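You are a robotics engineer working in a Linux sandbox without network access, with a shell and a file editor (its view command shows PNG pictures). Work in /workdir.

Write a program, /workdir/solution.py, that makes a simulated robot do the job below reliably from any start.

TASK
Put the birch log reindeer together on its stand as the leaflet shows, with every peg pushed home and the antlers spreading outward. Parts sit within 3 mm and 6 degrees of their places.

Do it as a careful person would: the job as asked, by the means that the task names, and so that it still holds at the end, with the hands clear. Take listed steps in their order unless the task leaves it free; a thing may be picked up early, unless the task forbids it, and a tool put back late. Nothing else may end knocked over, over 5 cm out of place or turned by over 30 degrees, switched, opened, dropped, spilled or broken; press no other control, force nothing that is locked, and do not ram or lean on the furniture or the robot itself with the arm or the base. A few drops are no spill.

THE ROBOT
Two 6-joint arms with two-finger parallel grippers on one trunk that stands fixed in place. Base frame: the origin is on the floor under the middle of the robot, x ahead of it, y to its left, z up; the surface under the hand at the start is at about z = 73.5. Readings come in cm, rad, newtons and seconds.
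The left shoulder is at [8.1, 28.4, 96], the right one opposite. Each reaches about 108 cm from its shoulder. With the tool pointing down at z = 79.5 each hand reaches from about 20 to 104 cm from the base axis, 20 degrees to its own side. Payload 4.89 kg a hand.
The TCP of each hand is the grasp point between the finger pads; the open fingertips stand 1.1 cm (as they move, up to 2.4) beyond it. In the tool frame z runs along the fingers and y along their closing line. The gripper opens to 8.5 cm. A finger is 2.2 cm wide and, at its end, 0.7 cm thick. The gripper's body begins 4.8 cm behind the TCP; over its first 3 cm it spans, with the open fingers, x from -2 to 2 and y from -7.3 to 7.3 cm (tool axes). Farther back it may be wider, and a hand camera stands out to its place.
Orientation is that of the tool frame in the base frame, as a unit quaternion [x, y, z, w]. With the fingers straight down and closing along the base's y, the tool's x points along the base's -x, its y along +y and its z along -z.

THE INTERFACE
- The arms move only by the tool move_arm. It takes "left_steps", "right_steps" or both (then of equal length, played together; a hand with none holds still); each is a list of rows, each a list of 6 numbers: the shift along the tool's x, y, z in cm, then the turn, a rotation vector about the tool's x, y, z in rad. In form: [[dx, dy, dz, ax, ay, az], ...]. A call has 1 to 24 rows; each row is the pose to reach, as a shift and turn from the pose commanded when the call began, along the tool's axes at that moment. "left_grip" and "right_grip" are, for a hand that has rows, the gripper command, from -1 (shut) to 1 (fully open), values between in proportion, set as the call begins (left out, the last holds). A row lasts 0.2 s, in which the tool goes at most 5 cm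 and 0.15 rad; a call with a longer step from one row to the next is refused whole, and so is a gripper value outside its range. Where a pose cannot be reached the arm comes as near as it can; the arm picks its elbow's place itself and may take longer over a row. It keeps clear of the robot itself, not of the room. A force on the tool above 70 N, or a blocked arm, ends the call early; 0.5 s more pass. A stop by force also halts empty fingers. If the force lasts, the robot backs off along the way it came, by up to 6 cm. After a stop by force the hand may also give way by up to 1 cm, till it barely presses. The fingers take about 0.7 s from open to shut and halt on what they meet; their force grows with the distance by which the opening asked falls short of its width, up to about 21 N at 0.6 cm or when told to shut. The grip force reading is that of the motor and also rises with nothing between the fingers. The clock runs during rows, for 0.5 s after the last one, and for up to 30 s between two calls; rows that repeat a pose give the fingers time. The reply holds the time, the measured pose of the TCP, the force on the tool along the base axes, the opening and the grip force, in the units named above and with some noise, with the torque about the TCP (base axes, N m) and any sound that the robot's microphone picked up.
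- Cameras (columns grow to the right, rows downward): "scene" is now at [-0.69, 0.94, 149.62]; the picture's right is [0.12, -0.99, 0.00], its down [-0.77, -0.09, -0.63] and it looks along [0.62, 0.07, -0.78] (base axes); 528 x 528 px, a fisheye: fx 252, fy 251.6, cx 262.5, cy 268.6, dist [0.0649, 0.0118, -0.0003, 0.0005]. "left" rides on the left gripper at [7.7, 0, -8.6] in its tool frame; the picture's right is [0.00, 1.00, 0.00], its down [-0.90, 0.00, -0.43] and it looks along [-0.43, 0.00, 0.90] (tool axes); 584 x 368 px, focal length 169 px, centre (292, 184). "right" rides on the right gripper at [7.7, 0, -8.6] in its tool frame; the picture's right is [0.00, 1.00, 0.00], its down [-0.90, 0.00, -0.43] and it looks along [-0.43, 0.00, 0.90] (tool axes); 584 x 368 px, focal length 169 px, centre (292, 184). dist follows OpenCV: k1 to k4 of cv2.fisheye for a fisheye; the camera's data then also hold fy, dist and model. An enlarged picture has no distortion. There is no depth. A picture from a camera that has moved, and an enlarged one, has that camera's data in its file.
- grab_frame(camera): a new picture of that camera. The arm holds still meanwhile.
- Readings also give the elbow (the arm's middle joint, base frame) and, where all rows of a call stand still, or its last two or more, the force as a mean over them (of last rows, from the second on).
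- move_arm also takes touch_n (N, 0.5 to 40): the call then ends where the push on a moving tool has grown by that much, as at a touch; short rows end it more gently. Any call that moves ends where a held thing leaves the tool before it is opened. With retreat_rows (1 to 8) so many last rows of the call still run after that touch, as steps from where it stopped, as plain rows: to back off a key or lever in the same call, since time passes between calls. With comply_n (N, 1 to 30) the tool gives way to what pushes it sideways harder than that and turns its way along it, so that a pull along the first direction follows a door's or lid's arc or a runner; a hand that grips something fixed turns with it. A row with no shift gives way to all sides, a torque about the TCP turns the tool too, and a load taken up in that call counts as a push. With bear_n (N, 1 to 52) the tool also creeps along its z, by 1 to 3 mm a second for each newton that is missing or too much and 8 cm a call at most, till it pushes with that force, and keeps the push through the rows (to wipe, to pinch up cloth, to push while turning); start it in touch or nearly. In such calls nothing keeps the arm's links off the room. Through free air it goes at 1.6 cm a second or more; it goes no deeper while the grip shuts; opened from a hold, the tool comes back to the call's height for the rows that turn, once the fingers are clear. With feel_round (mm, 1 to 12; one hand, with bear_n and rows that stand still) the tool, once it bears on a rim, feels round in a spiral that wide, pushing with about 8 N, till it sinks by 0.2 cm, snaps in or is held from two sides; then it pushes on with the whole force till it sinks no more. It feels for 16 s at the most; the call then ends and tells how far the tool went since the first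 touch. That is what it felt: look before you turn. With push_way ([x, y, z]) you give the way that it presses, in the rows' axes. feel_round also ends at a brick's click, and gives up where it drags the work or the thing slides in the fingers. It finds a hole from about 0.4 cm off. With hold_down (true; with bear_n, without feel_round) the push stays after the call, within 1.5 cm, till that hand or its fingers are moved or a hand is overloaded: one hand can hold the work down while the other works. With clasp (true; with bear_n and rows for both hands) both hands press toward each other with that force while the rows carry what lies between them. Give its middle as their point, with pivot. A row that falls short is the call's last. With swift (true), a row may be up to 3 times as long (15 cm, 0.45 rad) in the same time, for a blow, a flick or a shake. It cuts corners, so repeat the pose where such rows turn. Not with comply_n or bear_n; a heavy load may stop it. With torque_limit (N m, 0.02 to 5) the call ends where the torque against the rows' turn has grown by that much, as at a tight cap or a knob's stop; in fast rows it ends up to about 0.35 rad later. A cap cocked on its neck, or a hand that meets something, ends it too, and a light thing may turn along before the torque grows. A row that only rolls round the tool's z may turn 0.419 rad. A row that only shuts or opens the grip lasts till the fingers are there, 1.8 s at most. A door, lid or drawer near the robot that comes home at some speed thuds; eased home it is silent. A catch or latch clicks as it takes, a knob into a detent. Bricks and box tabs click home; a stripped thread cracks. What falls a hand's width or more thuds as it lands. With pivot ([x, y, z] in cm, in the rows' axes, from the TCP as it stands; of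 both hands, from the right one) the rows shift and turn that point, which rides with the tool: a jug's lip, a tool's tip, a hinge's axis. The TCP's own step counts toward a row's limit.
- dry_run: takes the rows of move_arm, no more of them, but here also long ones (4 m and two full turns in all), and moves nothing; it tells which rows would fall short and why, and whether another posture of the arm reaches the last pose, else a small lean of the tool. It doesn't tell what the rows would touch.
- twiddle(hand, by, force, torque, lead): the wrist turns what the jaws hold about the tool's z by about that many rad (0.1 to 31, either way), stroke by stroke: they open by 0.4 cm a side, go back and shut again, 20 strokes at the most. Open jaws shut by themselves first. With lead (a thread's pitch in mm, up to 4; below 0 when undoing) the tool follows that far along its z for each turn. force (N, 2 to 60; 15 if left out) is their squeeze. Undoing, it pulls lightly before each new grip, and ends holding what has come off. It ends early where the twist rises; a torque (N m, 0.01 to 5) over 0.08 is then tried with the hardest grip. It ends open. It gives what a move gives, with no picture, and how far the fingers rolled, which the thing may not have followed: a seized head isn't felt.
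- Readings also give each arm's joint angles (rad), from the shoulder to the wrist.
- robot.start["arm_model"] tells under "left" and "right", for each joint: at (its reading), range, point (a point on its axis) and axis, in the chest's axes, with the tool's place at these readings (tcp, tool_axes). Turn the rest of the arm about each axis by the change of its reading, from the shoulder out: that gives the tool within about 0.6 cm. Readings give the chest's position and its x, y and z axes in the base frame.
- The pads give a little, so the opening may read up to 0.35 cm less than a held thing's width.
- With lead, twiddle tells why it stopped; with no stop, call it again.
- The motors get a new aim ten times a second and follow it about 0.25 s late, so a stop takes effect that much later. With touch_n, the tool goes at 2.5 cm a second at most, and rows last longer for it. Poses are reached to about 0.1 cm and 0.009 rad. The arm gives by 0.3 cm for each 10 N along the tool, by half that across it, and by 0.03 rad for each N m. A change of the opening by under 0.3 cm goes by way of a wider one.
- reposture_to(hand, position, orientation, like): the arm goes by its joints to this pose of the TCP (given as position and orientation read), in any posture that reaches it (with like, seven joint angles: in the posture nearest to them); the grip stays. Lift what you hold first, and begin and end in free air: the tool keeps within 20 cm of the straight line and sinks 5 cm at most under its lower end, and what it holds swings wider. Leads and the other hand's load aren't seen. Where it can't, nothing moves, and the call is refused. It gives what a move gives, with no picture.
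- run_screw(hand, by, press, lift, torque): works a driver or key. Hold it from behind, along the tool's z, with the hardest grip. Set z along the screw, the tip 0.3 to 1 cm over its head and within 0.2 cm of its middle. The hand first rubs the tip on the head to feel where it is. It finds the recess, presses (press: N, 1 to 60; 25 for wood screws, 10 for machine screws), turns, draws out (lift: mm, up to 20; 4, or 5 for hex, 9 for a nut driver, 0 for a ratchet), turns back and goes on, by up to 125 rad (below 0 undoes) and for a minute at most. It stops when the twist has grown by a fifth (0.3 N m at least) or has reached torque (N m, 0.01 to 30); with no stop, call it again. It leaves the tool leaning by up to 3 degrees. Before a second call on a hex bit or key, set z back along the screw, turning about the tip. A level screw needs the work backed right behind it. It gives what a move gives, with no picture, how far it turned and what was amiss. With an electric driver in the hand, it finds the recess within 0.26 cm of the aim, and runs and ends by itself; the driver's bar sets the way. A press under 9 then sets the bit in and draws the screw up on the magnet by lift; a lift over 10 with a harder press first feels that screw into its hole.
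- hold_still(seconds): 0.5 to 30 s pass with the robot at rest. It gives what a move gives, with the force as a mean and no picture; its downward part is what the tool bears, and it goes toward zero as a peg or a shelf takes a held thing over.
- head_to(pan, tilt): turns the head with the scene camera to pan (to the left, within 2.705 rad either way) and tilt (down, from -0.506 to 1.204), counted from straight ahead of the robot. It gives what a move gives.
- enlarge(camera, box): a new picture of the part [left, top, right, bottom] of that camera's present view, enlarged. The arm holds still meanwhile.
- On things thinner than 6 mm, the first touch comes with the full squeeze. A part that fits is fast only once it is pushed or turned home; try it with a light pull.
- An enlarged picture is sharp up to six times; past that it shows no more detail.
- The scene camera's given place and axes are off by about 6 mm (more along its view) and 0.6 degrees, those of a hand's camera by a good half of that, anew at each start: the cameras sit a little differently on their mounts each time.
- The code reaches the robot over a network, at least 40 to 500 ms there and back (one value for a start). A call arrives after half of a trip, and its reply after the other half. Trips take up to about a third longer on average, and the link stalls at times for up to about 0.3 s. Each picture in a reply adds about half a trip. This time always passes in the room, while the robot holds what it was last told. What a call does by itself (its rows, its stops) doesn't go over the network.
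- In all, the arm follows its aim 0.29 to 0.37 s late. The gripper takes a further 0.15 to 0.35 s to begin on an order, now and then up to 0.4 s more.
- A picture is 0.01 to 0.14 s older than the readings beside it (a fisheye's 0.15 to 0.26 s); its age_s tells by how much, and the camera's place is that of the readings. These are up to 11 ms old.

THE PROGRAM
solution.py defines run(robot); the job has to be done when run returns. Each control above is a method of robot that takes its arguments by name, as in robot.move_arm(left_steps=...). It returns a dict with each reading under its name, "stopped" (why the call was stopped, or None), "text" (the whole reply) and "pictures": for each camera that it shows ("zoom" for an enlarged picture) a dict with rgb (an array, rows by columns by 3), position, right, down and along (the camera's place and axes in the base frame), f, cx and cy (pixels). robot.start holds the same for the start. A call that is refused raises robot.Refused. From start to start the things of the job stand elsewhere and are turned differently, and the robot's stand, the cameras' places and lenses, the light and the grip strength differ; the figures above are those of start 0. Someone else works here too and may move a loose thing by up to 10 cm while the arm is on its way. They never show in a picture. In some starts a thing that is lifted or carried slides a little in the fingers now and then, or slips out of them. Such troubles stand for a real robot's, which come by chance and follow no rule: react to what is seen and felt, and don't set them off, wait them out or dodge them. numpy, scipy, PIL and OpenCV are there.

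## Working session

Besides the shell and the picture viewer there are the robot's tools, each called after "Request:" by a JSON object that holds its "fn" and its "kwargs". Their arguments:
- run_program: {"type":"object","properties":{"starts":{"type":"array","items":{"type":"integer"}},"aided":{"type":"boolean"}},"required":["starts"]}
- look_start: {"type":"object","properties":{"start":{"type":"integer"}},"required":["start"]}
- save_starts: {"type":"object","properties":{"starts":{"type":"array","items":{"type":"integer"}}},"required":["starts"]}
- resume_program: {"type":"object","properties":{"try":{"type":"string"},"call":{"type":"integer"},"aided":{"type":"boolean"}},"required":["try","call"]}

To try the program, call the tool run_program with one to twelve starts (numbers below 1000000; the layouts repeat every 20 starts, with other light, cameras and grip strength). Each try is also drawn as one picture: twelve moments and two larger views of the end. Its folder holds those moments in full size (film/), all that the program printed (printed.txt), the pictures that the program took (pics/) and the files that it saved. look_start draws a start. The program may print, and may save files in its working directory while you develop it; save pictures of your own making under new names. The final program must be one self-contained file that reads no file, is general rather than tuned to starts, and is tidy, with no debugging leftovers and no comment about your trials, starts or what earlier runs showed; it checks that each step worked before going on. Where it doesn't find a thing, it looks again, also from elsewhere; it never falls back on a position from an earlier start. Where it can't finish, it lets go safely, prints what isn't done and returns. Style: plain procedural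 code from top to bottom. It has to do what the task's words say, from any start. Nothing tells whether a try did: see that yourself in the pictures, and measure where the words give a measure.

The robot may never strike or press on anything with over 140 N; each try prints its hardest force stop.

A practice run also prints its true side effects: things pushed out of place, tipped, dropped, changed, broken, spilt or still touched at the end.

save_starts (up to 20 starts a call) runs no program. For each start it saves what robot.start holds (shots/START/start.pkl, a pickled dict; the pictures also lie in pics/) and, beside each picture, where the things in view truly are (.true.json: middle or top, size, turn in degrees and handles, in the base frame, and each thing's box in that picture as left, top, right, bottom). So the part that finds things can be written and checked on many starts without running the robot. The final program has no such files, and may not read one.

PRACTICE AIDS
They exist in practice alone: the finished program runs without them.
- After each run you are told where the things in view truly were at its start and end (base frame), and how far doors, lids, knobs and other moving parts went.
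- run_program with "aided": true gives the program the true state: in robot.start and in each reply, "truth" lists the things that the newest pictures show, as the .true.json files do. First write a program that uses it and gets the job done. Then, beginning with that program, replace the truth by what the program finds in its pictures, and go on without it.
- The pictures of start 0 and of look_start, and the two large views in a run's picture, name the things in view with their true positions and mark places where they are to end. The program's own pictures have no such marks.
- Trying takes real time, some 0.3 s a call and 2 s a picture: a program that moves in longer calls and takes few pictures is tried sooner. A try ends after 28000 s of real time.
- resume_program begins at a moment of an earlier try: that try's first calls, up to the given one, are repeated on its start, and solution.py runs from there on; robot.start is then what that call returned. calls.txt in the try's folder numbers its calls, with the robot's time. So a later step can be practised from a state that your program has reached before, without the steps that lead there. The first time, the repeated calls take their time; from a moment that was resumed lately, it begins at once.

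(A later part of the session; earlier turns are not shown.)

View /workdir/pics/a.png

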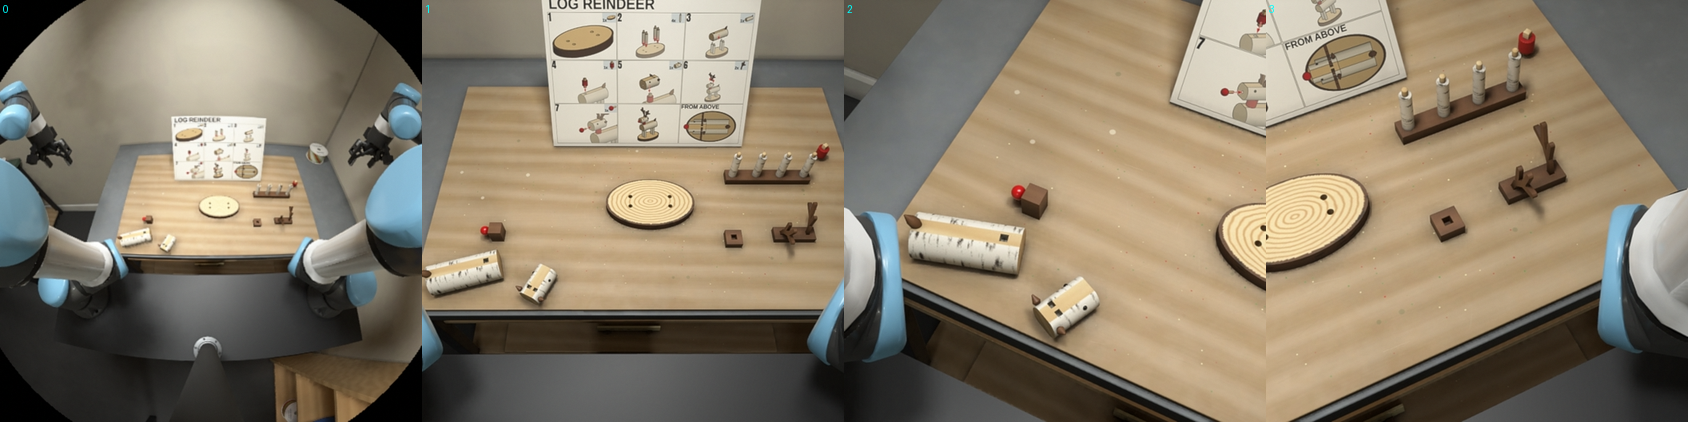

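```bash
cd /workdir && ls && cat src/10_geometry.py && cat src/30_vision.py
```

```text
base.py
cal0.py
cal1.py
cal2.py
cal_start0.pkl
dev.py
exp.py
geo.py
geo1.py
geo2.py
geo3.py
lay.py
mont.py
ms.py
pics
runs
shots
solution.py
src
start0
import numpy as np
import cv2
from scipy.optimize import least_squares
from scipy.spatial import ConvexHull
from scipy.spatial.transform import Rotation

# ---------------------------------------------------------------- poses (4 x 4, cm)


def shift(x=0.0, y=0.0, z=0.0):
    pose = np.eye(4)
    pose[:3, 3] = x, y, z
    return pose


def turn(x=0.0, y=0.0, z=0.0):
    """The pose that turns by a rotation vector given in degrees."""
    pose = np.eye(4)
    pose[:3, :3] = Rotation.from_rotvec([x, y, z], degrees=True).as_matrix()
    return pose


def inverse(pose):
    back = np.eye(4)
    back[:3, :3] = pose[:3, :3].T
    back[:3, 3] = -pose[:3, :3].T @ pose[:3, 3]
    return back


def apply(pose, points):
    return np.asarray(points, float) @ pose[:3, :3].T + pose[:3, 3]


def as_row(pose):
    return np.r_[pose[:3, 3], Rotation.from_matrix(pose[:3, :3]).as_rotvec()]


def from_row(row):
    return shift(*row[:3]) @ turn(*np.degrees(row[3:]))


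def placed_at(pose, point):
    moved = pose.copy()
    moved[:3, 3] = point
    return moved


def unit(vectors):
    return vectors / np.maximum(np.linalg.norm(vectors, axis=-1, keepdims=True), 1e-9)


def heading(pose):
    return np.degrees(np.arctan2(pose[1, 0], pose[0, 0]))


def angle_between(a, b):
    return np.degrees(np.arccos(np.clip(unit(np.asarray(a, float)) @ unit(np.asarray(b, float)), -1, 1)))


def apart(a, b):
    """How far two poses differ: (cm, degrees)."""
    row = as_row(inverse(a) @ b)
    return np.linalg.norm(row[:3]), np.degrees(np.linalg.norm(row[3:]))


# ---------------------------------------------------------------- shapes: convex solids and drawn lines


def box(x, y, z):
    return np.array([[a, b, c] for a in x for b in y for c in z], float)


def ring(radius, z=0.0, sides=32):
    angles = (np.arange(sides) + 0.5) * 2 * np.pi / sides
    return np.c_[radius * np.cos(angles), radius * np.sin(angles), np.full(sides, z)]


def oblong(half_x, half_y, z=0.0):
    return np.array([[-half_x, -half_y, z], [half_x, -half_y, z], [half_x, half_y, z], [-half_x, half_y, z]])


def ball(radius):
    levels = np.linspace(-1.5, 1.5, 17)
    return np.vstack([ring(radius * np.cos(a), radius * np.sin(a)) for a in levels])


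def log_section(radius, axis_z, top):
    """The corners (y, z) of a round log that is planed flat below and above, from the foot up its +y side."""
    angles = np.linspace(np.arcsin(-axis_z / radius), np.arcsin((top - axis_z) / radius), 25)
    return np.c_[radius * np.cos(angles), axis_z + radius * np.sin(angles)]


def planed_log(half_length, section):
    return np.array([[x, side * y, z] for x in (-half_length, half_length) for side in (-1, 1) for y, z in section])


def solid(points):
    """A convex solid as its corners and its face planes."""
    planes = np.unique(np.round(ConvexHull(points).equations, 4), axis=0)
    return {"corners": np.asarray(points, float), "planes": planes}


def moved_solid(pose, piece):
    normals = piece["planes"][:, :3] @ pose[:3, :3].T
    planes = np.c_[normals, piece["planes"][:, 3] - normals @ pose[:3, 3]]
    return {"corners": apply(pose, piece["corners"]), "planes": planes}


def shape(pieces, lines=(), blocks=(), spacing=0.12):
    """Points along the edges of convex pieces and along lines (points, face normal) drawn on them.

    Blocks belong to the shape and hide things, but their own edges are not looked for.
    """
    edges = []
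    for points in pieces:
        hull = ConvexHull(points)
        normals = hull.equations[:, :3]
        for i, neighbours in enumerate(hull.neighbors):
            for k, j in enumerate(neighbours):
                if j > i and normals[i] @ normals[j] < 0.99999:
                    a, b = points[np.delete(hull.simplices[i], k)]
                    edges.append((a, b, normals[i], normals[j], normals[i] @ normals[j] < 0.9))
    for points, normal in lines:
        ends = zip(points, np.roll(points, -1, axis=0)) if len(points) > 2 else [points]
        edges += [(a, b, normal, normal, True) for a, b in ends]
    samples = []
    for a, b, first, second, sharp in edges:
        length = np.linalg.norm(b - a)
        count = max(1, round(length / spacing))
        for part in (np.arange(count) + 0.5) / count:
            samples.append(np.r_[a + part * (b - a), (b - a) / length, first, second, sharp, length / count])
    samples = np.array(samples)
    return {"points": samples[:, 0:3], "along": samples[:, 3:6], "first": samples[:, 6:9], "second": samples[:, 9:12],
            "sharp": samples[:, 12] > 0, "length": samples[:, 13],
            "solids": [solid(points) for points in list(pieces) + list(blocks)]}


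def hidden(points, eye, solids):
    """Which points lie behind one of the solids, as seen from the eye."""
    rays = eye - points
    behind = np.zeros(len(points), bool)
    for piece in solids:
        normals, offsets = piece["planes"][:, :3], piece["planes"][:, 3]
        height = points @ normals.T + offsets + 0.015
        slope = rays @ normals.T
        slope[np.abs(slope) < 1e-9] = 1e-9
        crossing = -height / slope
        enters = np.where(slope < 0, crossing, 0.0).max(axis=1).clip(min=0.0)
        leaves = np.where(slope > 0, crossing, 1.0).min(axis=1).clip(max=1.0)
        behind |= leaves > enters
    return behind
# ---------------------------------------------------------------- pictures and outline fitting


def project(view, points):
    """Pixel places (columns, rows) of points in a view."""
    local = apply(inverse(view["pose"]), points)
    return local[..., :2] / np.maximum(local[..., 2:], 0.1) * view["f"] + view["centre"]


def read_pixels(image, places, outside=cv2.BORDER_REPLICATE):
    places = np.asarray(places, np.float32)
    return cv2.remap(image, places[..., 0], places[..., 1], cv2.INTER_LINEAR, borderMode=outside)


def make_view(picture, pose, hiders=()):
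    smooth = cv2.GaussianBlur(picture["rgb"].astype(np.float32), (0, 0), 0.9)
    return {"image": smooth, "pose": pose, "f": picture["f"], "centre": np.array([picture["cx"], picture["cy"]]) - 0.5,
            "hiders": list(hiders), "carrier": np.eye(4)}


def outline(form, pose, view):
    """The visible edge points of a shape, with the way across each edge and the length it stands for."""
    eye = apply(inverse(pose), view["pose"][:3, 3])
    sight = unit(eye - form["points"])
    first, second = (sight * form["first"]).sum(1), (sight * form["second"]).sum(1)
    keep = np.flatnonzero(np.where(form["sharp"], np.maximum(first, second) > 0.05, first * second < 0))
    world = apply(pose, form["points"][keep])
    places = project(view, world)
    rows, columns = view["image"].shape[:2]
    framed = (places.min(axis=1) > 4) & (places[:, 0] < columns - 5) & (places[:, 1] < rows - 5)
    keep, world = keep[framed], world[framed]
    keep = keep[~hidden(form["points"][keep], eye, form["solids"]) & ~hidden(world, view["pose"][:3, 3], view["hiders"])]
    across = np.cross(form["along"][keep], sight[keep])
    length = form["length"][keep] * np.linalg.norm(across, axis=1)
    rounded = form["first"][keep] + form["second"][keep]
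    across = np.where(form["sharp"][keep, None], across, np.cross(np.cross(sight[keep], rounded), sight[keep]))
    return form["points"][keep], unit(across), length


def edge_normals(view, points, across):
    """Pixel places of edge points, the unit normals of the edges there, and pixels per cm along these."""
    places = project(view, points)
    tangents = np.cross(unit(points - view["pose"][:3, 3]), across)
    normals = unit(project(view, points + 0.01 * tangents) - places)[:, ::-1] * [1, -1]
    scale = ((project(view, points + 0.01 * across) - places) * normals).sum(1) / 0.01
    return places, normals * np.sign(scale)[:, None], np.abs(scale)


def edge_strength(profiles):
    """How clear an edge is at each step of colour profiles; a change of hue counts more than one of shade."""
    change = (profiles[:, 2:] - profiles[:, :-2]) / 2
    level = cv2.blur(profiles, (7, 1))[:, 1:-1] + 12
    relative = change / level
    shade = relative.mean(axis=2)
    hue = np.linalg.norm(relative - shade[..., None], axis=2)
    return np.hypot(shade, 2.5 * hue)


def edges_near(view, places, normals, reach):
    """Edges in the picture along the normals: their distances in pixels and how clear they are (0 to 1)."""
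    steps = np.arange(-reach - 2, reach + 3, dtype=float)
    strength = edge_strength(read_pixels(view["image"], places[:, None] + steps[None, :, None] * normals[:, None]))
    before, here, after = strength[:, :-2], strength[:, 1:-1], strength[:, 2:]
    peak = (here >= before) & (here > after)
    distance = steps[2:-2] + np.where(peak, 0.5 * (after - before) / np.maximum(2 * here - before - after, 1e-6), 0)
    return distance, np.where(peak, here ** 2 / (here ** 2 + 0.05 ** 2), 0.0)


def nudged(pose, change):
    """A pose shifted and turned about its own origin, along the axes of the frame it is given in."""
    return placed_at(from_row(change) @ pose, pose[:3, 3] + change[:3])


def edge_equations(form, pose, view, slack):
    """For each visible edge point: the way to its edge (cm), a weight, the edge's clearness and the Jacobian."""
    carrier = view["carrier"]
    points, across, length = outline(form, carrier @ pose, view)
    if len(points) < 3:
        return np.zeros((0, 10))
    points, across = apply(pose, points), across @ pose[:3, :3].T
    places, normals, scale = edge_normals(view, apply(carrier, points), across @ carrier[:3, :3].T)
    width = np.maximum(slack * scale, 1.0)[:, None]
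    distance, clear = edges_near(view, places, normals, int(min(2.5 * np.median(width), 60)) + 1)
    support = clear * np.exp(-0.5 * (distance / width) ** 2)
    pull = support ** 2
    offset = (pull * distance).sum(1) / (pull.sum(1) + 1e-12) / scale
    best = support.max(axis=1)
    weight = best * length / 0.3 * (scale / width[:, 0]) ** 2
    return np.c_[offset, weight, best, length, across, np.cross(points - pose[:3, 3], across)]


def fit(form, guess, views, spread, slack=0.3):
    """The pose near a guess at which a shape's outline lies on the views' edges, and how well it does (0 to 1).

    spread is how far the guess may be off: three shifts (cm) and three turns (degrees). slack (cm) is how far
    from the outline edges are looked for at first.
    """
    firmness = np.diag(1 / np.maximum(np.r_[spread[:3], np.radians(spread[3:])], 1e-5) ** 2)
    pose, score = guess, 0.0
    while True:
        for _ in range(3):
            terms = np.vstack([edge_equations(form, pose, view, slack) for view in views])
            if len(terms) < 12:
                return guess, 0.0
            offset, weight, best, length, jacobian = terms[:, 0], terms[:, 1], terms[:, 2], terms[:, 3], terms[:, 4:]
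            strayed = np.r_[pose[:3, 3] - guess[:3, 3], Rotation.from_matrix(pose[:3, :3] @ guess[:3, :3].T).as_rotvec()]
            normal = jacobian.T @ (weight[:, None] * jacobian) + firmness
            pose = nudged(pose, np.linalg.solve(normal, jacobian.T @ (weight * offset) - firmness @ strayed))
            score = best @ length / length.sum()
        if slack <= 0.031:
            return pose, score
        slack = max(0.03, slack * 0.6)
```

```bash
cd /workdir && cat base.py exp.py dev.py geo.py geo3.py cal2.py ms.py
```

```text
import numpy as np, pickle, time
from scipy.spatial.transform import Rotation as Rot
DOWN = np.array([[-1.,0,0],[0,1,0],[0,0,-1]])
G = {}
def Rz(a): return Rot.from_euler('z',a,degrees=True).as_matrix()
def Ry(a): return Rot.from_euler('y',a,degrees=True).as_matrix()
def Rx(a): return Rot.from_euler('x',a,degrees=True).as_matrix()
def init(robot):
    G['robot']=robot; G['r']=robot.start; G['shots']=[]
def pose(h):
    r=G['r']; return np.array(r[h+'_position'],float), Rot.from_quat(r[h+'_orientation']).as_matrix()
def call(name,**kw):
    t=time.time()
    r=getattr(G['robot'],name)(**kw)
    if 'left_position' in r: G['r']=r
    G['dt']=time.time()-t
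    return r
def goto(h,p,R=None,grip=None,step=4.0,hold=0,**kw):
    while True:
        p0,R0=pose(h)
        if R is None: R=R0
        d=R0.T@(np.array(p,float)-p0); w=Rot.from_matrix(R0.T@R).as_rotvec()
        n=int(max(1,np.ceil(np.linalg.norm(d)/step),np.ceil(np.linalg.norm(w)/0.14)))
        m=min(n,24-hold)
        rows=[list(np.r_[d,w]*(i+1)/n) for i in range(m)]
        rows+= [rows[-1]]*hold
        a={h+'_steps':rows}
        if grip is not None: a[h+'_grip']=grip
        r=call('move_arm',**a,**kw)
        if m==n or r['stopped']: return r
def show(h,tag=''):
    r=G['r'];p,R=pose(h)
    print(tag,'t',r['t'],'p',p,'rv',np.round(np.degrees(Rot.from_matrix(R@DOWN.T).as_rotvec()),2),'F',r[h+'_force'],'T',r[h+'_torque'],'w',r[h+'_gripper_width'],r[h+'_finger_force'],'stop',r['stopped'],'dt %.1f'%G.get('dt',0))
def proj(c,P):
    d=np.array(P,float)-c['position']
    z=d@c['along']
    return np.stack([c['cx']+c['f']*(d@c['right'])/z,c['cy']+c['f']*(d@c['down'])/z],-1)
def handcam(h):
    p,R=pose(h)
    return dict(position=p+R@[7.7,0,-8.6],right=R@[0,1,0],down=R@[-.9022,0,-.4314],along=R@[-.4314,0,.9022],f=168.8,cx=292.,cy=184.)
def zoom(h,P,mag=6,tag=''):
    u,v=proj(handcam(h),P)
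    w,hh=584/mag,368/mag
    l=int(np.clip(u-w/2,0,584-w)); t=int(np.clip(v-hh/2,0,368-hh))
    r=call('enlarge',camera=h,box=[l,t,int(l+w),int(t+hh)])
    z=dict(r['pictures']['zoom']); z['pose']=pose(h); z['tag']=tag; z['hand']=h; z['truth']=r.get('truth')
    G['shots'].append(z)
    return z
def dump(name='shots.pkl'):
    pickle.dump(G['shots'],open(name,'wb'))
def truth(name):
    return [t for t in G['robot'].start['truth'] if name in t['name']]
def lookpose(P,dist,yaw=0,pitch=0):
    R=Rz(yaw)@Ry(pitch)@DOWN
    cam=np.array(P,float)-dist*(R@[-.4314,0,.9022])
    return cam-R@[7.7,0,-8.6],R
np.set_printoptions(precision=3,suppress=True,linewidth=150)
def rel(h,rows,grip=None,**kw):
    a={h+'_steps':[list(map(float,r)) for r in rows]}
    if grip is not None: a[h+'_grip']=grip
    return call('move_arm',**a,**kw)
def fine(h,p,R=None):
    for i in range(3):
        p0,R0=pose(h)
        if R is None: R=R0
        d=R0.T@(np.array(p,float)-p0); w=Rot.from_matrix(R0.T@R).as_rotvec()
        if np.abs(d).max()<.025 and np.abs(w).max()<.003: break
        rel(h,[np.r_[d-[0,0,.2],w],np.r_[d,w],np.r_[d,w]])
def grip(h,w): return rel(h,[[0]*6],grip=float(np.clip(w/4.25-1,-1,1)))
def txt():
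    t=G['r']['text'].split('\n'); print('   ',[l for l in t if not l.startswith(('left_','right_','chest','head pan','t:','left joints','right joints'))])
def tr(name): print('   ',[(t['centre'],t['yaw'],t['tilt']) for t in G['r'].get('truth',[]) if name in t['name']])
def run(robot):
    init(robot)
    rel('left',[[0,0,-3,0,0,0],[0,0,-6,0,0,0]]);
    rel('right',[[0,0,-3,0,0,0],[0,0,-6,0,0,0]]);
    goto('left',[45,52,108],DOWN); goto('right',[45,-54,108],DOWN)
    for pan,box in((0,(154,154,374,374)),(.45,(194,194,334,334)),(-.45,(194,194,334,334))):
        r=call('head_to',pan=pan,tilt=1.03); print(r['t'],r['pictures'].keys()); 
        if pan==0: G['shots'].append(dict(call('grab_frame',camera='scene')['pictures']['scene']))
        G['shots'].append(dict(call('enlarge',camera='scene',box=list(box))['pictures']['zoom']))
    dump()
import glob,pickle,sys
for f in sorted(glob.glob('/workdir/src/[1-3]*.py')): exec(open(f).read())
np.set_printoptions(precision=3,suppress=True,linewidth=170)
from PIL import Image, ImageDraw
MOUNT=np.eye(4); MOUNT[:3,:3]=np.array([[0,1,0],[-.9022,0,-.4314],[-.4314,0,.9022]]).T; MOUNT[:3,:3]=Rotation.from_matrix(MOUNT[:3,:3]).as_matrix()
def toolpose(s):
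    T=np.eye(4); T[:3,:3]=Rotation.from_matrix(np.stack([s['right'],s['down'],s['along']],1)).as_matrix()@MOUNT[:3,:3].T; T[:3,3]=s['pose'][0]; return T
def draw(view,items,scale=2,crop=True):
    im=np.clip(view['image'],0,255); allp=[]
    im=(255*(im/255)**0.7).astype(np.uint8)
    im=cv2.resize(im,None,fx=scale,fy=scale,interpolation=cv2.INTER_CUBIC)
    for form,pose in items:
        T=view['carrier']@pose; p,_,_=outline(form,T,view)
        if not len(p): continue
        uv=(project(view,apply(T,p))+.5)*scale-.5; allp.append(uv)
        for u in uv: cv2.rectangle(im,(int(round(u[0])),int(round(u[1]))),(int(round(u[0]))+(scale>1.4),int(round(u[1]))+(scale>1.4)),(0,255,255),-1)
    if crop and allp:
        a=np.vstack(allp); l,t=np.maximum(a.min(0)-30,0).astype(int); r,b=(a.max(0)+30).astype(int); im=im[t:b,l:r]
    return im
def sheet(ims,out='/workdir/pics/a.png',W=1700):
    x=y=h=0; pos=[]
    for im in ims:
        if x+im.shape[1]>W and x: x=0;y+=h;h=0
        pos.append((x,y)); x+=im.shape[1]+2; h=max(h,im.shape[0]+2)
    M=np.zeros((y+h,max(p[0]+i.shape[1] for p,i in zip(pos,ims)),3),np.uint8)
    for (x,y),im in zip(pos,ims): M[y:y+im.shape[0],x:x+im.shape[1]]=im
    Image.fromarray(M).save(out)
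exec(open('dev.py').read())
CAL=pickle.load(open('cal_start0.pkl','rb'))
def V(s,hiders=()): return make_view(s,toolpose(s)@CAL[s['hand']],hiders)
S3=pickle.load(open('runs/003_start0/shots.pkl','rb'));S4=pickle.load(open('runs/004_start0/shots.pkl','rb'));S6=pickle.load(open('runs/006_start0/shots.pkl','rb'));S7=pickle.load(open('runs/007_start0/shots.pkl','rb'))
DOWN=turn(y=180)
def TP(p,rv): return shift(*p)@turn(*rv)@DOWN
UP=np.array([0,0,1.]);X=np.array([1.,0,0])
def fingers(T,w):
    tip=-3.23+np.sqrt(5.7**2-(w/2-.55)**2); out=[]
    for s in(-1,1):
        out+=[box((-1.2,1.2),(s*(w/2-.08),s*(w/2+.8)),(tip-4,tip+.1)),box((-1.1,1.1),(s*w/2,s*(w/2+1.6)),(tip-6,tip-.6)),np.vstack([box((-1.9,1.9),(s*w/2,s*(w/2+1.8)),[tip-4]),box((-2,2),(s*.2,s*min(7.4,w/2+5.5)),[-5.5,-9])])]
    return [moved_solid(T,solid(b)) for b in out+[box((-2,2),(-4,4),(-4.7,-12))]]
def body(g):
    sec=log_section(g['r'],g['zc'],g['top']); 
    tail=apply(shift(g['tx'],0,g['top'])@turn(y=25),np.vstack([ring(.75,0,8),ring(.75,.7,8),ring(.2,2,8)]))
    return shape([planed_log(g['L'],sec)],[(oblong(g['hs'],g['hs'],g['top'])+[g['hx'],0,0],UP)]+[(np.array([[-g['L'],s*g['tw'],g['top']],[g['L'],s*g['tw'],g['top']]]),UP) for s in(-1,1)]+[(ring(g['hr'])+[g['ox']+a*4,b*1.15,0],-UP) for a in(-1,1) for b in(-1,1)],[tail])
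def head(g):
    sec=log_section(g['r'],g['zc'],g['top'])
    ears=[apply(shift(2.5,s*1.7,2.45)@turn(x=-s*62),np.vstack([ring(.5,0,8),ring(.55,.6,8),ring(.15,1.45,8)])) for s in(-1,1)]
    return shape([planed_log(g['L'],sec)],[(oblong(g['ax'],g['ay'],g['top'])+[g['apx'],s*g['apy'],0],UP) for s in(-1,1)]+[(oblong(g['hs'],g['hs'])+[g['hx'],0,0],-UP),(apply(shift(-g['L'],0,g['nz'])@turn(y=90),ring(g['nr'])),-X)]+[(np.array([[-g['L'],s*g['tw'],g['top']],[g['L'],s*g['tw'],g['top']]]),UP) for s in(-1,1)],ears)
def tune(make,g,groups,keys,spread=(1,1,1,5,5,5),steps=(.08,.04,.02,.01)):
    def ev(g,slack):
        f=make(g); tot=0; Ts=[]
        for vs,T in groups:
            T,sc=fit(f,T,vs,spread,slack); tot+=sc*len(vs); Ts.append(T)
        return tot,Ts
    for st in steps:
        best,Ts=ev(g,.3 if st==steps[0] else .06); groups[:]=[(vs,T) for (vs,_),T in zip(groups,Ts)]
        for k in keys:
            for d in(st,-st):
                while True:
                    g2=dict(g); g2[k]+=d; sc,Ts=ev(g2,.05)
                    if sc>best+1e-4: best=sc; g=g2; groups[:]=[(vs,T) for (vs,_),T in zip(groups,Ts)]
                    else: break
        print(st,best/sum(len(v) for v,_ in groups),{k:round(v,3) for k,v in g.items()},flush=True)
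    return g
def held(i,T,w,S=S7):
    v=V(S[i],fingers(T,w)); v['carrier']=T; return v
def rect(v,T,xr,yr,ppc=60):
    xs=np.arange(xr[0],xr[1],1/ppc); ys=np.arange(yr[1],yr[0],-1/ppc)
    P=np.stack(np.broadcast_arrays(xs[None],ys[:,None],0),-1)
    im=read_pixels(v['image'],project(v,apply(v['carrier']@T,P)),cv2.BORDER_CONSTANT)
    im=(255*(np.clip(im,0,255)/255)**.55).astype(np.uint8).copy()
    for x in np.arange(np.ceil(xr[0]*2)/2,xr[1],.5):
        for y in np.arange(np.ceil(yr[0]*2)/2,yr[1],.5):
            c=(int(round((x-xr[0])*ppc)),int(round((yr[1]-y)*ppc))); cv2.circle(im,c,2 if x%1==0 and y%1==0 else 1,(0,255,255),-1)
    for x in np.arange(np.ceil(xr[0]),xr[1]): cv2.putText(im,'%d'%x,(int((x-xr[0])*ppc),12),0,.4,(255,255,255))
    for y in np.arange(np.ceil(yr[0]),yr[1]): cv2.putText(im,'%d'%y,(0,int((yr[1]-y)*ppc)),0,.4,(255,255,255))
    return im
exec(open('geo.py').read())
def tine(a,b,r=.39,t=.3):
    pts=[np.array(c)+q[:2] for c in(a,b) for q in ring(r,0,12)]
    return np.array([[x,y,z] for x,z in pts for y in(-t,t)])
def antler(g):
    w,l=g['pw'],g['pl']
    peg=np.vstack([oblong(w,g['pt'],0),oblong(w,g['pt'],-l+.08),oblong(w-.08,g['pt']-.08,-l)])
    A=(g['ax'],g['az']);B=(g['bx'],g['bz']);r=g['r']
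    stem=np.vstack([oblong(g['sw'],.3,0),tine(A,A,r)])
    return shape([peg,stem,tine(A,B,r),tine((g['c0x'],2.3),(g['cx'],g['cz']),r),tine(B,(g['dx'],g['dz']),r),tine(B,(g['ex'],g['ez']),r)])
g=dict(pw=.35,pt=.3,pl=1.0,sw=.4,r=.39,ax=.4,az=1.75,bx=1.9,bz=3.5,c0x=.62,cx=.5,cz=4.65,dx=2.55,dz=6.15,ex=3.98,ez=4.25)
TA=shift(35.55,-20.5,75.55)@turn(y=3);TB=shift(35.55,-15.5,75.55)@turn(z=180)@turn(y=3)
rack=[solid(box((34.3,36.8),(-21.8,-14.2),(74.4,75.6)))]
H=[TP([34.34,-15.52,80.12],[.34,0,.11]),TP([45.06,-1.98,100],[-.23,0,.11]),TP([45.05,-1.96,99.99],[-.24,-.24,44.67]),TP([44.97,-2.03,100.07],[.13,.13,90]),TP([44.97,-1.9,99.97],[70.21,.12,0])]
groups=[([V(S4[8],rack),V(S3[11],rack),V(S4[9],rack)],TA),([V(S4[8],rack),V(S3[11],rack),V(S7[25],rack)],TB),([held(27+i,H[i+1],.6) for i in range(4)],inverse(H[0])@TB)]
g=tune(antler,g,groups,['pl','pw','sw','ax','az','bx','bz','c0x','cx','cz','dx','dz','ex','ez','r'],steps=(.06,.025))
for _,T in groups[:2]+[(0,H[0]@groups[2][1])]: print(T[:3,3],T[:3,2],T[:3,0])
ims=[draw(v,[(antler(g),T)],1.3) for vs,T in groups for v in vs]
sheet(ims)
exec(open('dev.py').read())
A=[s for s in pickle.load(open('runs/005_start0/shots.pkl','rb')) if s['tag']=='cal'][2:]
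B=[s for s in pickle.load(open('runs/007_start0/shots.pkl','rb')) if s['tag']=='cal']
H=np.array([[a*1.15,b*4,0] for a in(-1,1) for b in(-1,1)])
form=shape([],[(ring(.42)+h,np.array([0,0,1.])) for h in H])
out={}
for name,S in(('right',A),('left',B)):
  for mode in('tcp','cam'):
    def tp(s):
        T=toolpose(s)
        if mode=='cam': T[:3,3]=s['position']-T[:3,:3]@[7.7,0,-8.7]
        return T
    def campose(s,x): return tp(s)@shift(*(x[:3]+[7.7,0,-8.7]))@MOUNT@turn(*x[3:6])
    x=np.r_[np.zeros(6),42.55,10,76.4,0]
    if name=='right': x[:6]=[0,-.14,.3,.65,.15,0]
    else: x[:6]=[.1,.35,.4,.26,0,0]
    uv=[]
    for s in S:
        v=make_view(s,campose(s,x)); T,sc=fit(form,shift(*x[6:9]),[v],[1,1,1,0,0,1],0.3)
        u=[]
        for h in H:
            f1=shape([],[(ring(.42),np.array([0,0,1.]))]); T1,sc=fit(f1,T@shift(*h),[v],[1,1,1,0,0,0],0.05); u.append(project(v,T1[:3,3]))
        uv.append(np.array(u))
    def res(x): return np.concatenate([(project(dict(pose=campose(s,x),f=s['f'],centre=np.array([s['cx'],s['cy']])-.5),apply(shift(*x[6:9])@turn(z=x[9]),H))-u).ravel() for s,u in zip(S,uv)])
    sol=least_squares(res,x); print(name,mode,sol.x,np.std(sol.fun))
    if mode=='tcp': out[name]=shift(*(sol.x[:3]+[7.7,0,-8.7]))@MOUNT@turn(*sol.x[3:6]); print(sol.fun.reshape(-1,8))
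pickle.dump(out,open('cal_start0.pkl','wb'))
import sys,pickle,numpy as np
from PIL import Image, ImageDraw
sh=pickle.load(open(sys.argv[1],'rb'))
idx=eval(sys.argv[2]); cols=int(sys.argv[3]) if len(sys.argv)>3 else 3
sc=float(sys.argv[4]) if len(sys.argv)>4 else 1
ims=[]
for i in idx:
    im=Image.fromarray(sh[i]['rgb']); 
    if sc!=1: im=im.resize((int(im.width*sc),int(im.height*sc)),Image.LANCZOS)
    ImageDraw.Draw(im).text((3,3),f"{i} {sh[i].get('tag','')}",fill=(0,255,255)); ims.append(im)
w=max(i.width for i in ims);h=max(i.height for i in ims)
M=Image.new('RGB',(w*cols,h*((len(ims)+cols-1)//cols)))
for k,i in enumerate(ims): M.paste(i,((k%cols)*w,(k//cols)*h))
M.save(sys.argv[5] if len(sys.argv)>5 else 'pics/a.png')
```

```bash
cd /workdir && ls shots/0 shots/0/pics && cat shots/0/pics/000_scene.true.json | head -c 3500; cat lay.py; python -c "
import pickle
s=pickle.load(open('shots/0/start.pkl','rb'))
print(s.keys()); print(s['arm_model'])"
```

```text
shots/0:
pics
start.pkl

shots/0/pics:
000_left.json
000_left.png
000_left.true.json
000_right.json
000_right.png
000_right.true.json
000_scene.json
000_scene.png
000_scene.true.json
{"time_s": 0.0, "things": [{"name": "birch leg", "centre": [49.6, -7.5, 79.0], "size": [1.6, 1.6, 8.2], "yaw": -90.0, "tilt": 0, "foot_top_z": [74.9, 83.1], "box": [301, 282, 307, 296]}, {"name": "birch leg", "centre": [49.6, -12.5, 79.0], "size": [1.6, 1.6, 8.2], "yaw": -90.0, "tilt": 0, "foot_top_z": [74.9, 83.1], "box": [315, 283, 322, 297]}, {"name": "birch leg", "centre": [49.6, -17.5, 79.0], "size": [1.6, 1.6, 8.2], "yaw": -90.0, "tilt": 0, "foot_top_z": [74.9, 83.1], "box": [327, 284, 336, 298]}, {"name": "birch leg", "centre": [49.6, -22.5, 79.0], "size": [1.6, 1.6, 8.2], "yaw": -90.0, "tilt": 0, "foot_top_z": [74.9, 83.1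], "box": [341, 285, 350, 299]}, {"name": "birch log body", "centre": [55.6, 41.9, 77.4], "size": [13.2, 5.4, 6.1], "yaw": 66.0, "tilt": 0, "foot_top_z": [74.4, 80.5], "box": [161, 254, 193, 282]}, {"name": "reindeer neck", "centre": [30.6, -27.6, 76.6], "size": [2.3, 2.3, 4.4], "yaw": 95.0, "tilt": 0, "foot_top_z": [74.4, 78.8], "box": [358, 341, 368, 352]}, {"name": "birch log head", "centre": [46.3, 27.2, 76.0], "size": [6.2, 5.9, 3.3], "yaw": 121.0, "tilt": 0, "foot_top_z": [74.4, 77.7], "box": [195, 284, 215, 301]}, {"name": "antler", "centre": [33.4, -15.5, 78.3], "size": [0.6, 4.8, 7.4], "yaw": 90.0, "tilt": 3, "foot_top_z": [74.5, 82.1], "box": [324, 327, 331, 340]}, {"name": "antler", "centre": [37.7, -20.5, 78.3], "size": [0.6, 4.8, 7.4], "yaw": -90.0, "tilt": 3, "foot_top_z": [74.5, 82.1], "box": [339, 315, 346, 334]}, {"name": "reindeer nose", "centre": [35.5, 41.2, 76.7], "size": [1.8, 1.8, 3.3], "yaw": 90.0, "tilt": 95, "foot_top_z": [75.7, 77.8]}, {"name": "leaflet", "centre": [67.9, 10.0, 87.7], "size": [42.0, 19.3, 26.5], "yaw": -90.0, "tilt": 0, "foot_top_z": [74.4, 100.9], "box": [202, 190, 323, 278]}, {"name": "oval log stand", "centre": [42.5, 10.0, 75.4], "size": [17.9, 11.2, 2.0], "yaw": -90.0, "tilt": 0, "foot_top_z": [74.4, 76.4], "box": [225, 292, 277, 323]}, {"name": "reindeer project board", "centre": [49.3, 10.0, 75.6], "size": [88.0, 57.5, 4.3], "yaw": -90.0, "tilt": 0, "foot_top_z": [73.5, 77.8], "box": [120, 233, 387, 380]}]}import json,pickle,glob
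for s in range(20):
    T={}
    for c in ('scene','left','right'):
        for t in json.load(open(f'shots/{s}/pics/000_{c}.true.json'))['things']:
            T[(t['name'],tuple(t['centre']))]=t
    st=pickle.load(open(f'shots/{s}/start.pkl','rb'))
    print('==',s,st['left_position'],st['right_position'],st['head pan, tilt'],st['chest position'], st['pictures']['scene']['position'])
    print('  '+'; '.join(f"{t['name'].replace('birch ','').replace('reindeer ','')} {t['centre']} y{t['yaw']:.0f} t{t['tilt']}" for k,t in sorted(T.items())))
    if s in (0,1,2,3): print('  ',{t['name']:t['size'] for t in T.values()})
dict_keys(['stopped', 'text', 't', 'left_position', 'left_orientation', 'left_force', 'left_torque', 'left_gripper_width', 'left_finger_force', 'left_joint angles', 'left_elbow', 'right_position', 'right_orientation', 'right_force', 'right_torque', 'right_gripper_width', 'right_finger_force', 'right_joint angles', 'right_elbow', 'chest position', 'chest axes', 'head pan, tilt', 'pictures', 'arm_model'])
{'left': {'at': [-0.15254, -0.03508, 0.0, 1.78163, 1.74655, 1.5708, -0.15254], 'range': [[-2.96706, 2.96706], [-1.65806, 1.95477], [0.0, 0.0], [0.03491, 2.86234], [-1.15192, 4.76475], [-2.96706, 2.96706], [-3.05433, 3.05433]], 'point': [[6.0, 42.0, 0.0], [8.1, 28.36, 0.0], [8.1, 28.36, 0.0], [4.63, 41.08, 42.47], [42.78, 46.95, 35.62], [44.71, 34.39, 35.62], [54.59, 35.91, 25.62]], 'axis': [[0.0, 0.0, -1.0], [-0.152, 0.9884, 0.0], [0.0, 0.0, 0.0], [-0.152, 0.9884, 0.0], [0.152, -0.9884, 0.0], [0.9884, 0.152, 0.0], [0.0, 0.0, 1.0]], 'slides': [False, False, False, False, False, False, False], 'tcp': [54.59, 35.91, 11.41], 'tool_axes': [[-1.0, -0.0001, 0.0], [-0.0001, 1.0, 0.0], [0.0, 0.0, -1.0]]}, 'right': {'at': [0.22969, 0.07208, 0.0, 1.65632, 1.7284, 1.5708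, 0.22986], 'range': [[-2.96706, 2.96706], [-1.65806, 1.95477], [0.0, 0.0], [0.03491, 2.86234], [-1.15192, 4.76475], [-2.96706, 2.96706], [-3.05433, 3.05433]], 'point': [[6.0, -42.0, 0.0], [2.86, -28.56, 0.0], [2.86, -28.56, 0.0], [8.82, -40.62, 42.39], [46.52, -31.8, 36.23], [43.63, -19.44, 36.23], [53.36, -17.16, 26.23]], 'axis': [[0.0, 0.0, 1.0], [-0.2277, 0.9737, 0.0], [0.0, 0.0, 0.0], [-0.2277, 0.9737, 0.0], [0.2277, -0.9737, 0.0], [-0.9737, -0.2277, 0.0001], [0.0, 0.0, -1.0]], 'slides': [False, False, False, False, False, False, False], 'tcp': [53.36, -17.16, 12.03], 'tool_axes': [[-1.0, 0.0001, 0.0], [0.0001, 1.0, 0.0], [0.0, 0.0, -1.0]]}}
```

View /workdir/start0/pics/000_scene.png

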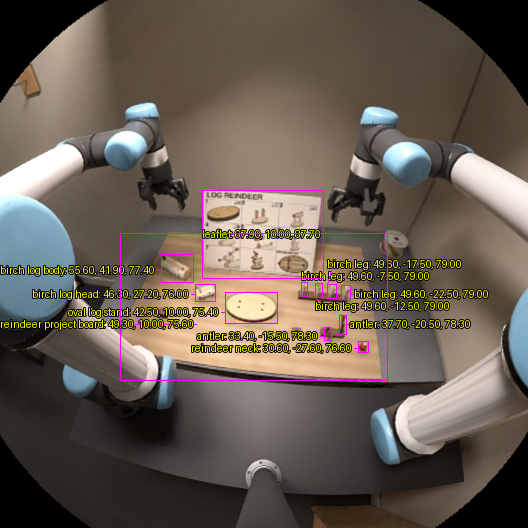

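```bash
cd /workdir && python ms.py runs/008_start5/shots.pkl "[0,1,2,3]" 2 1.4
```

```text
(no output)
```

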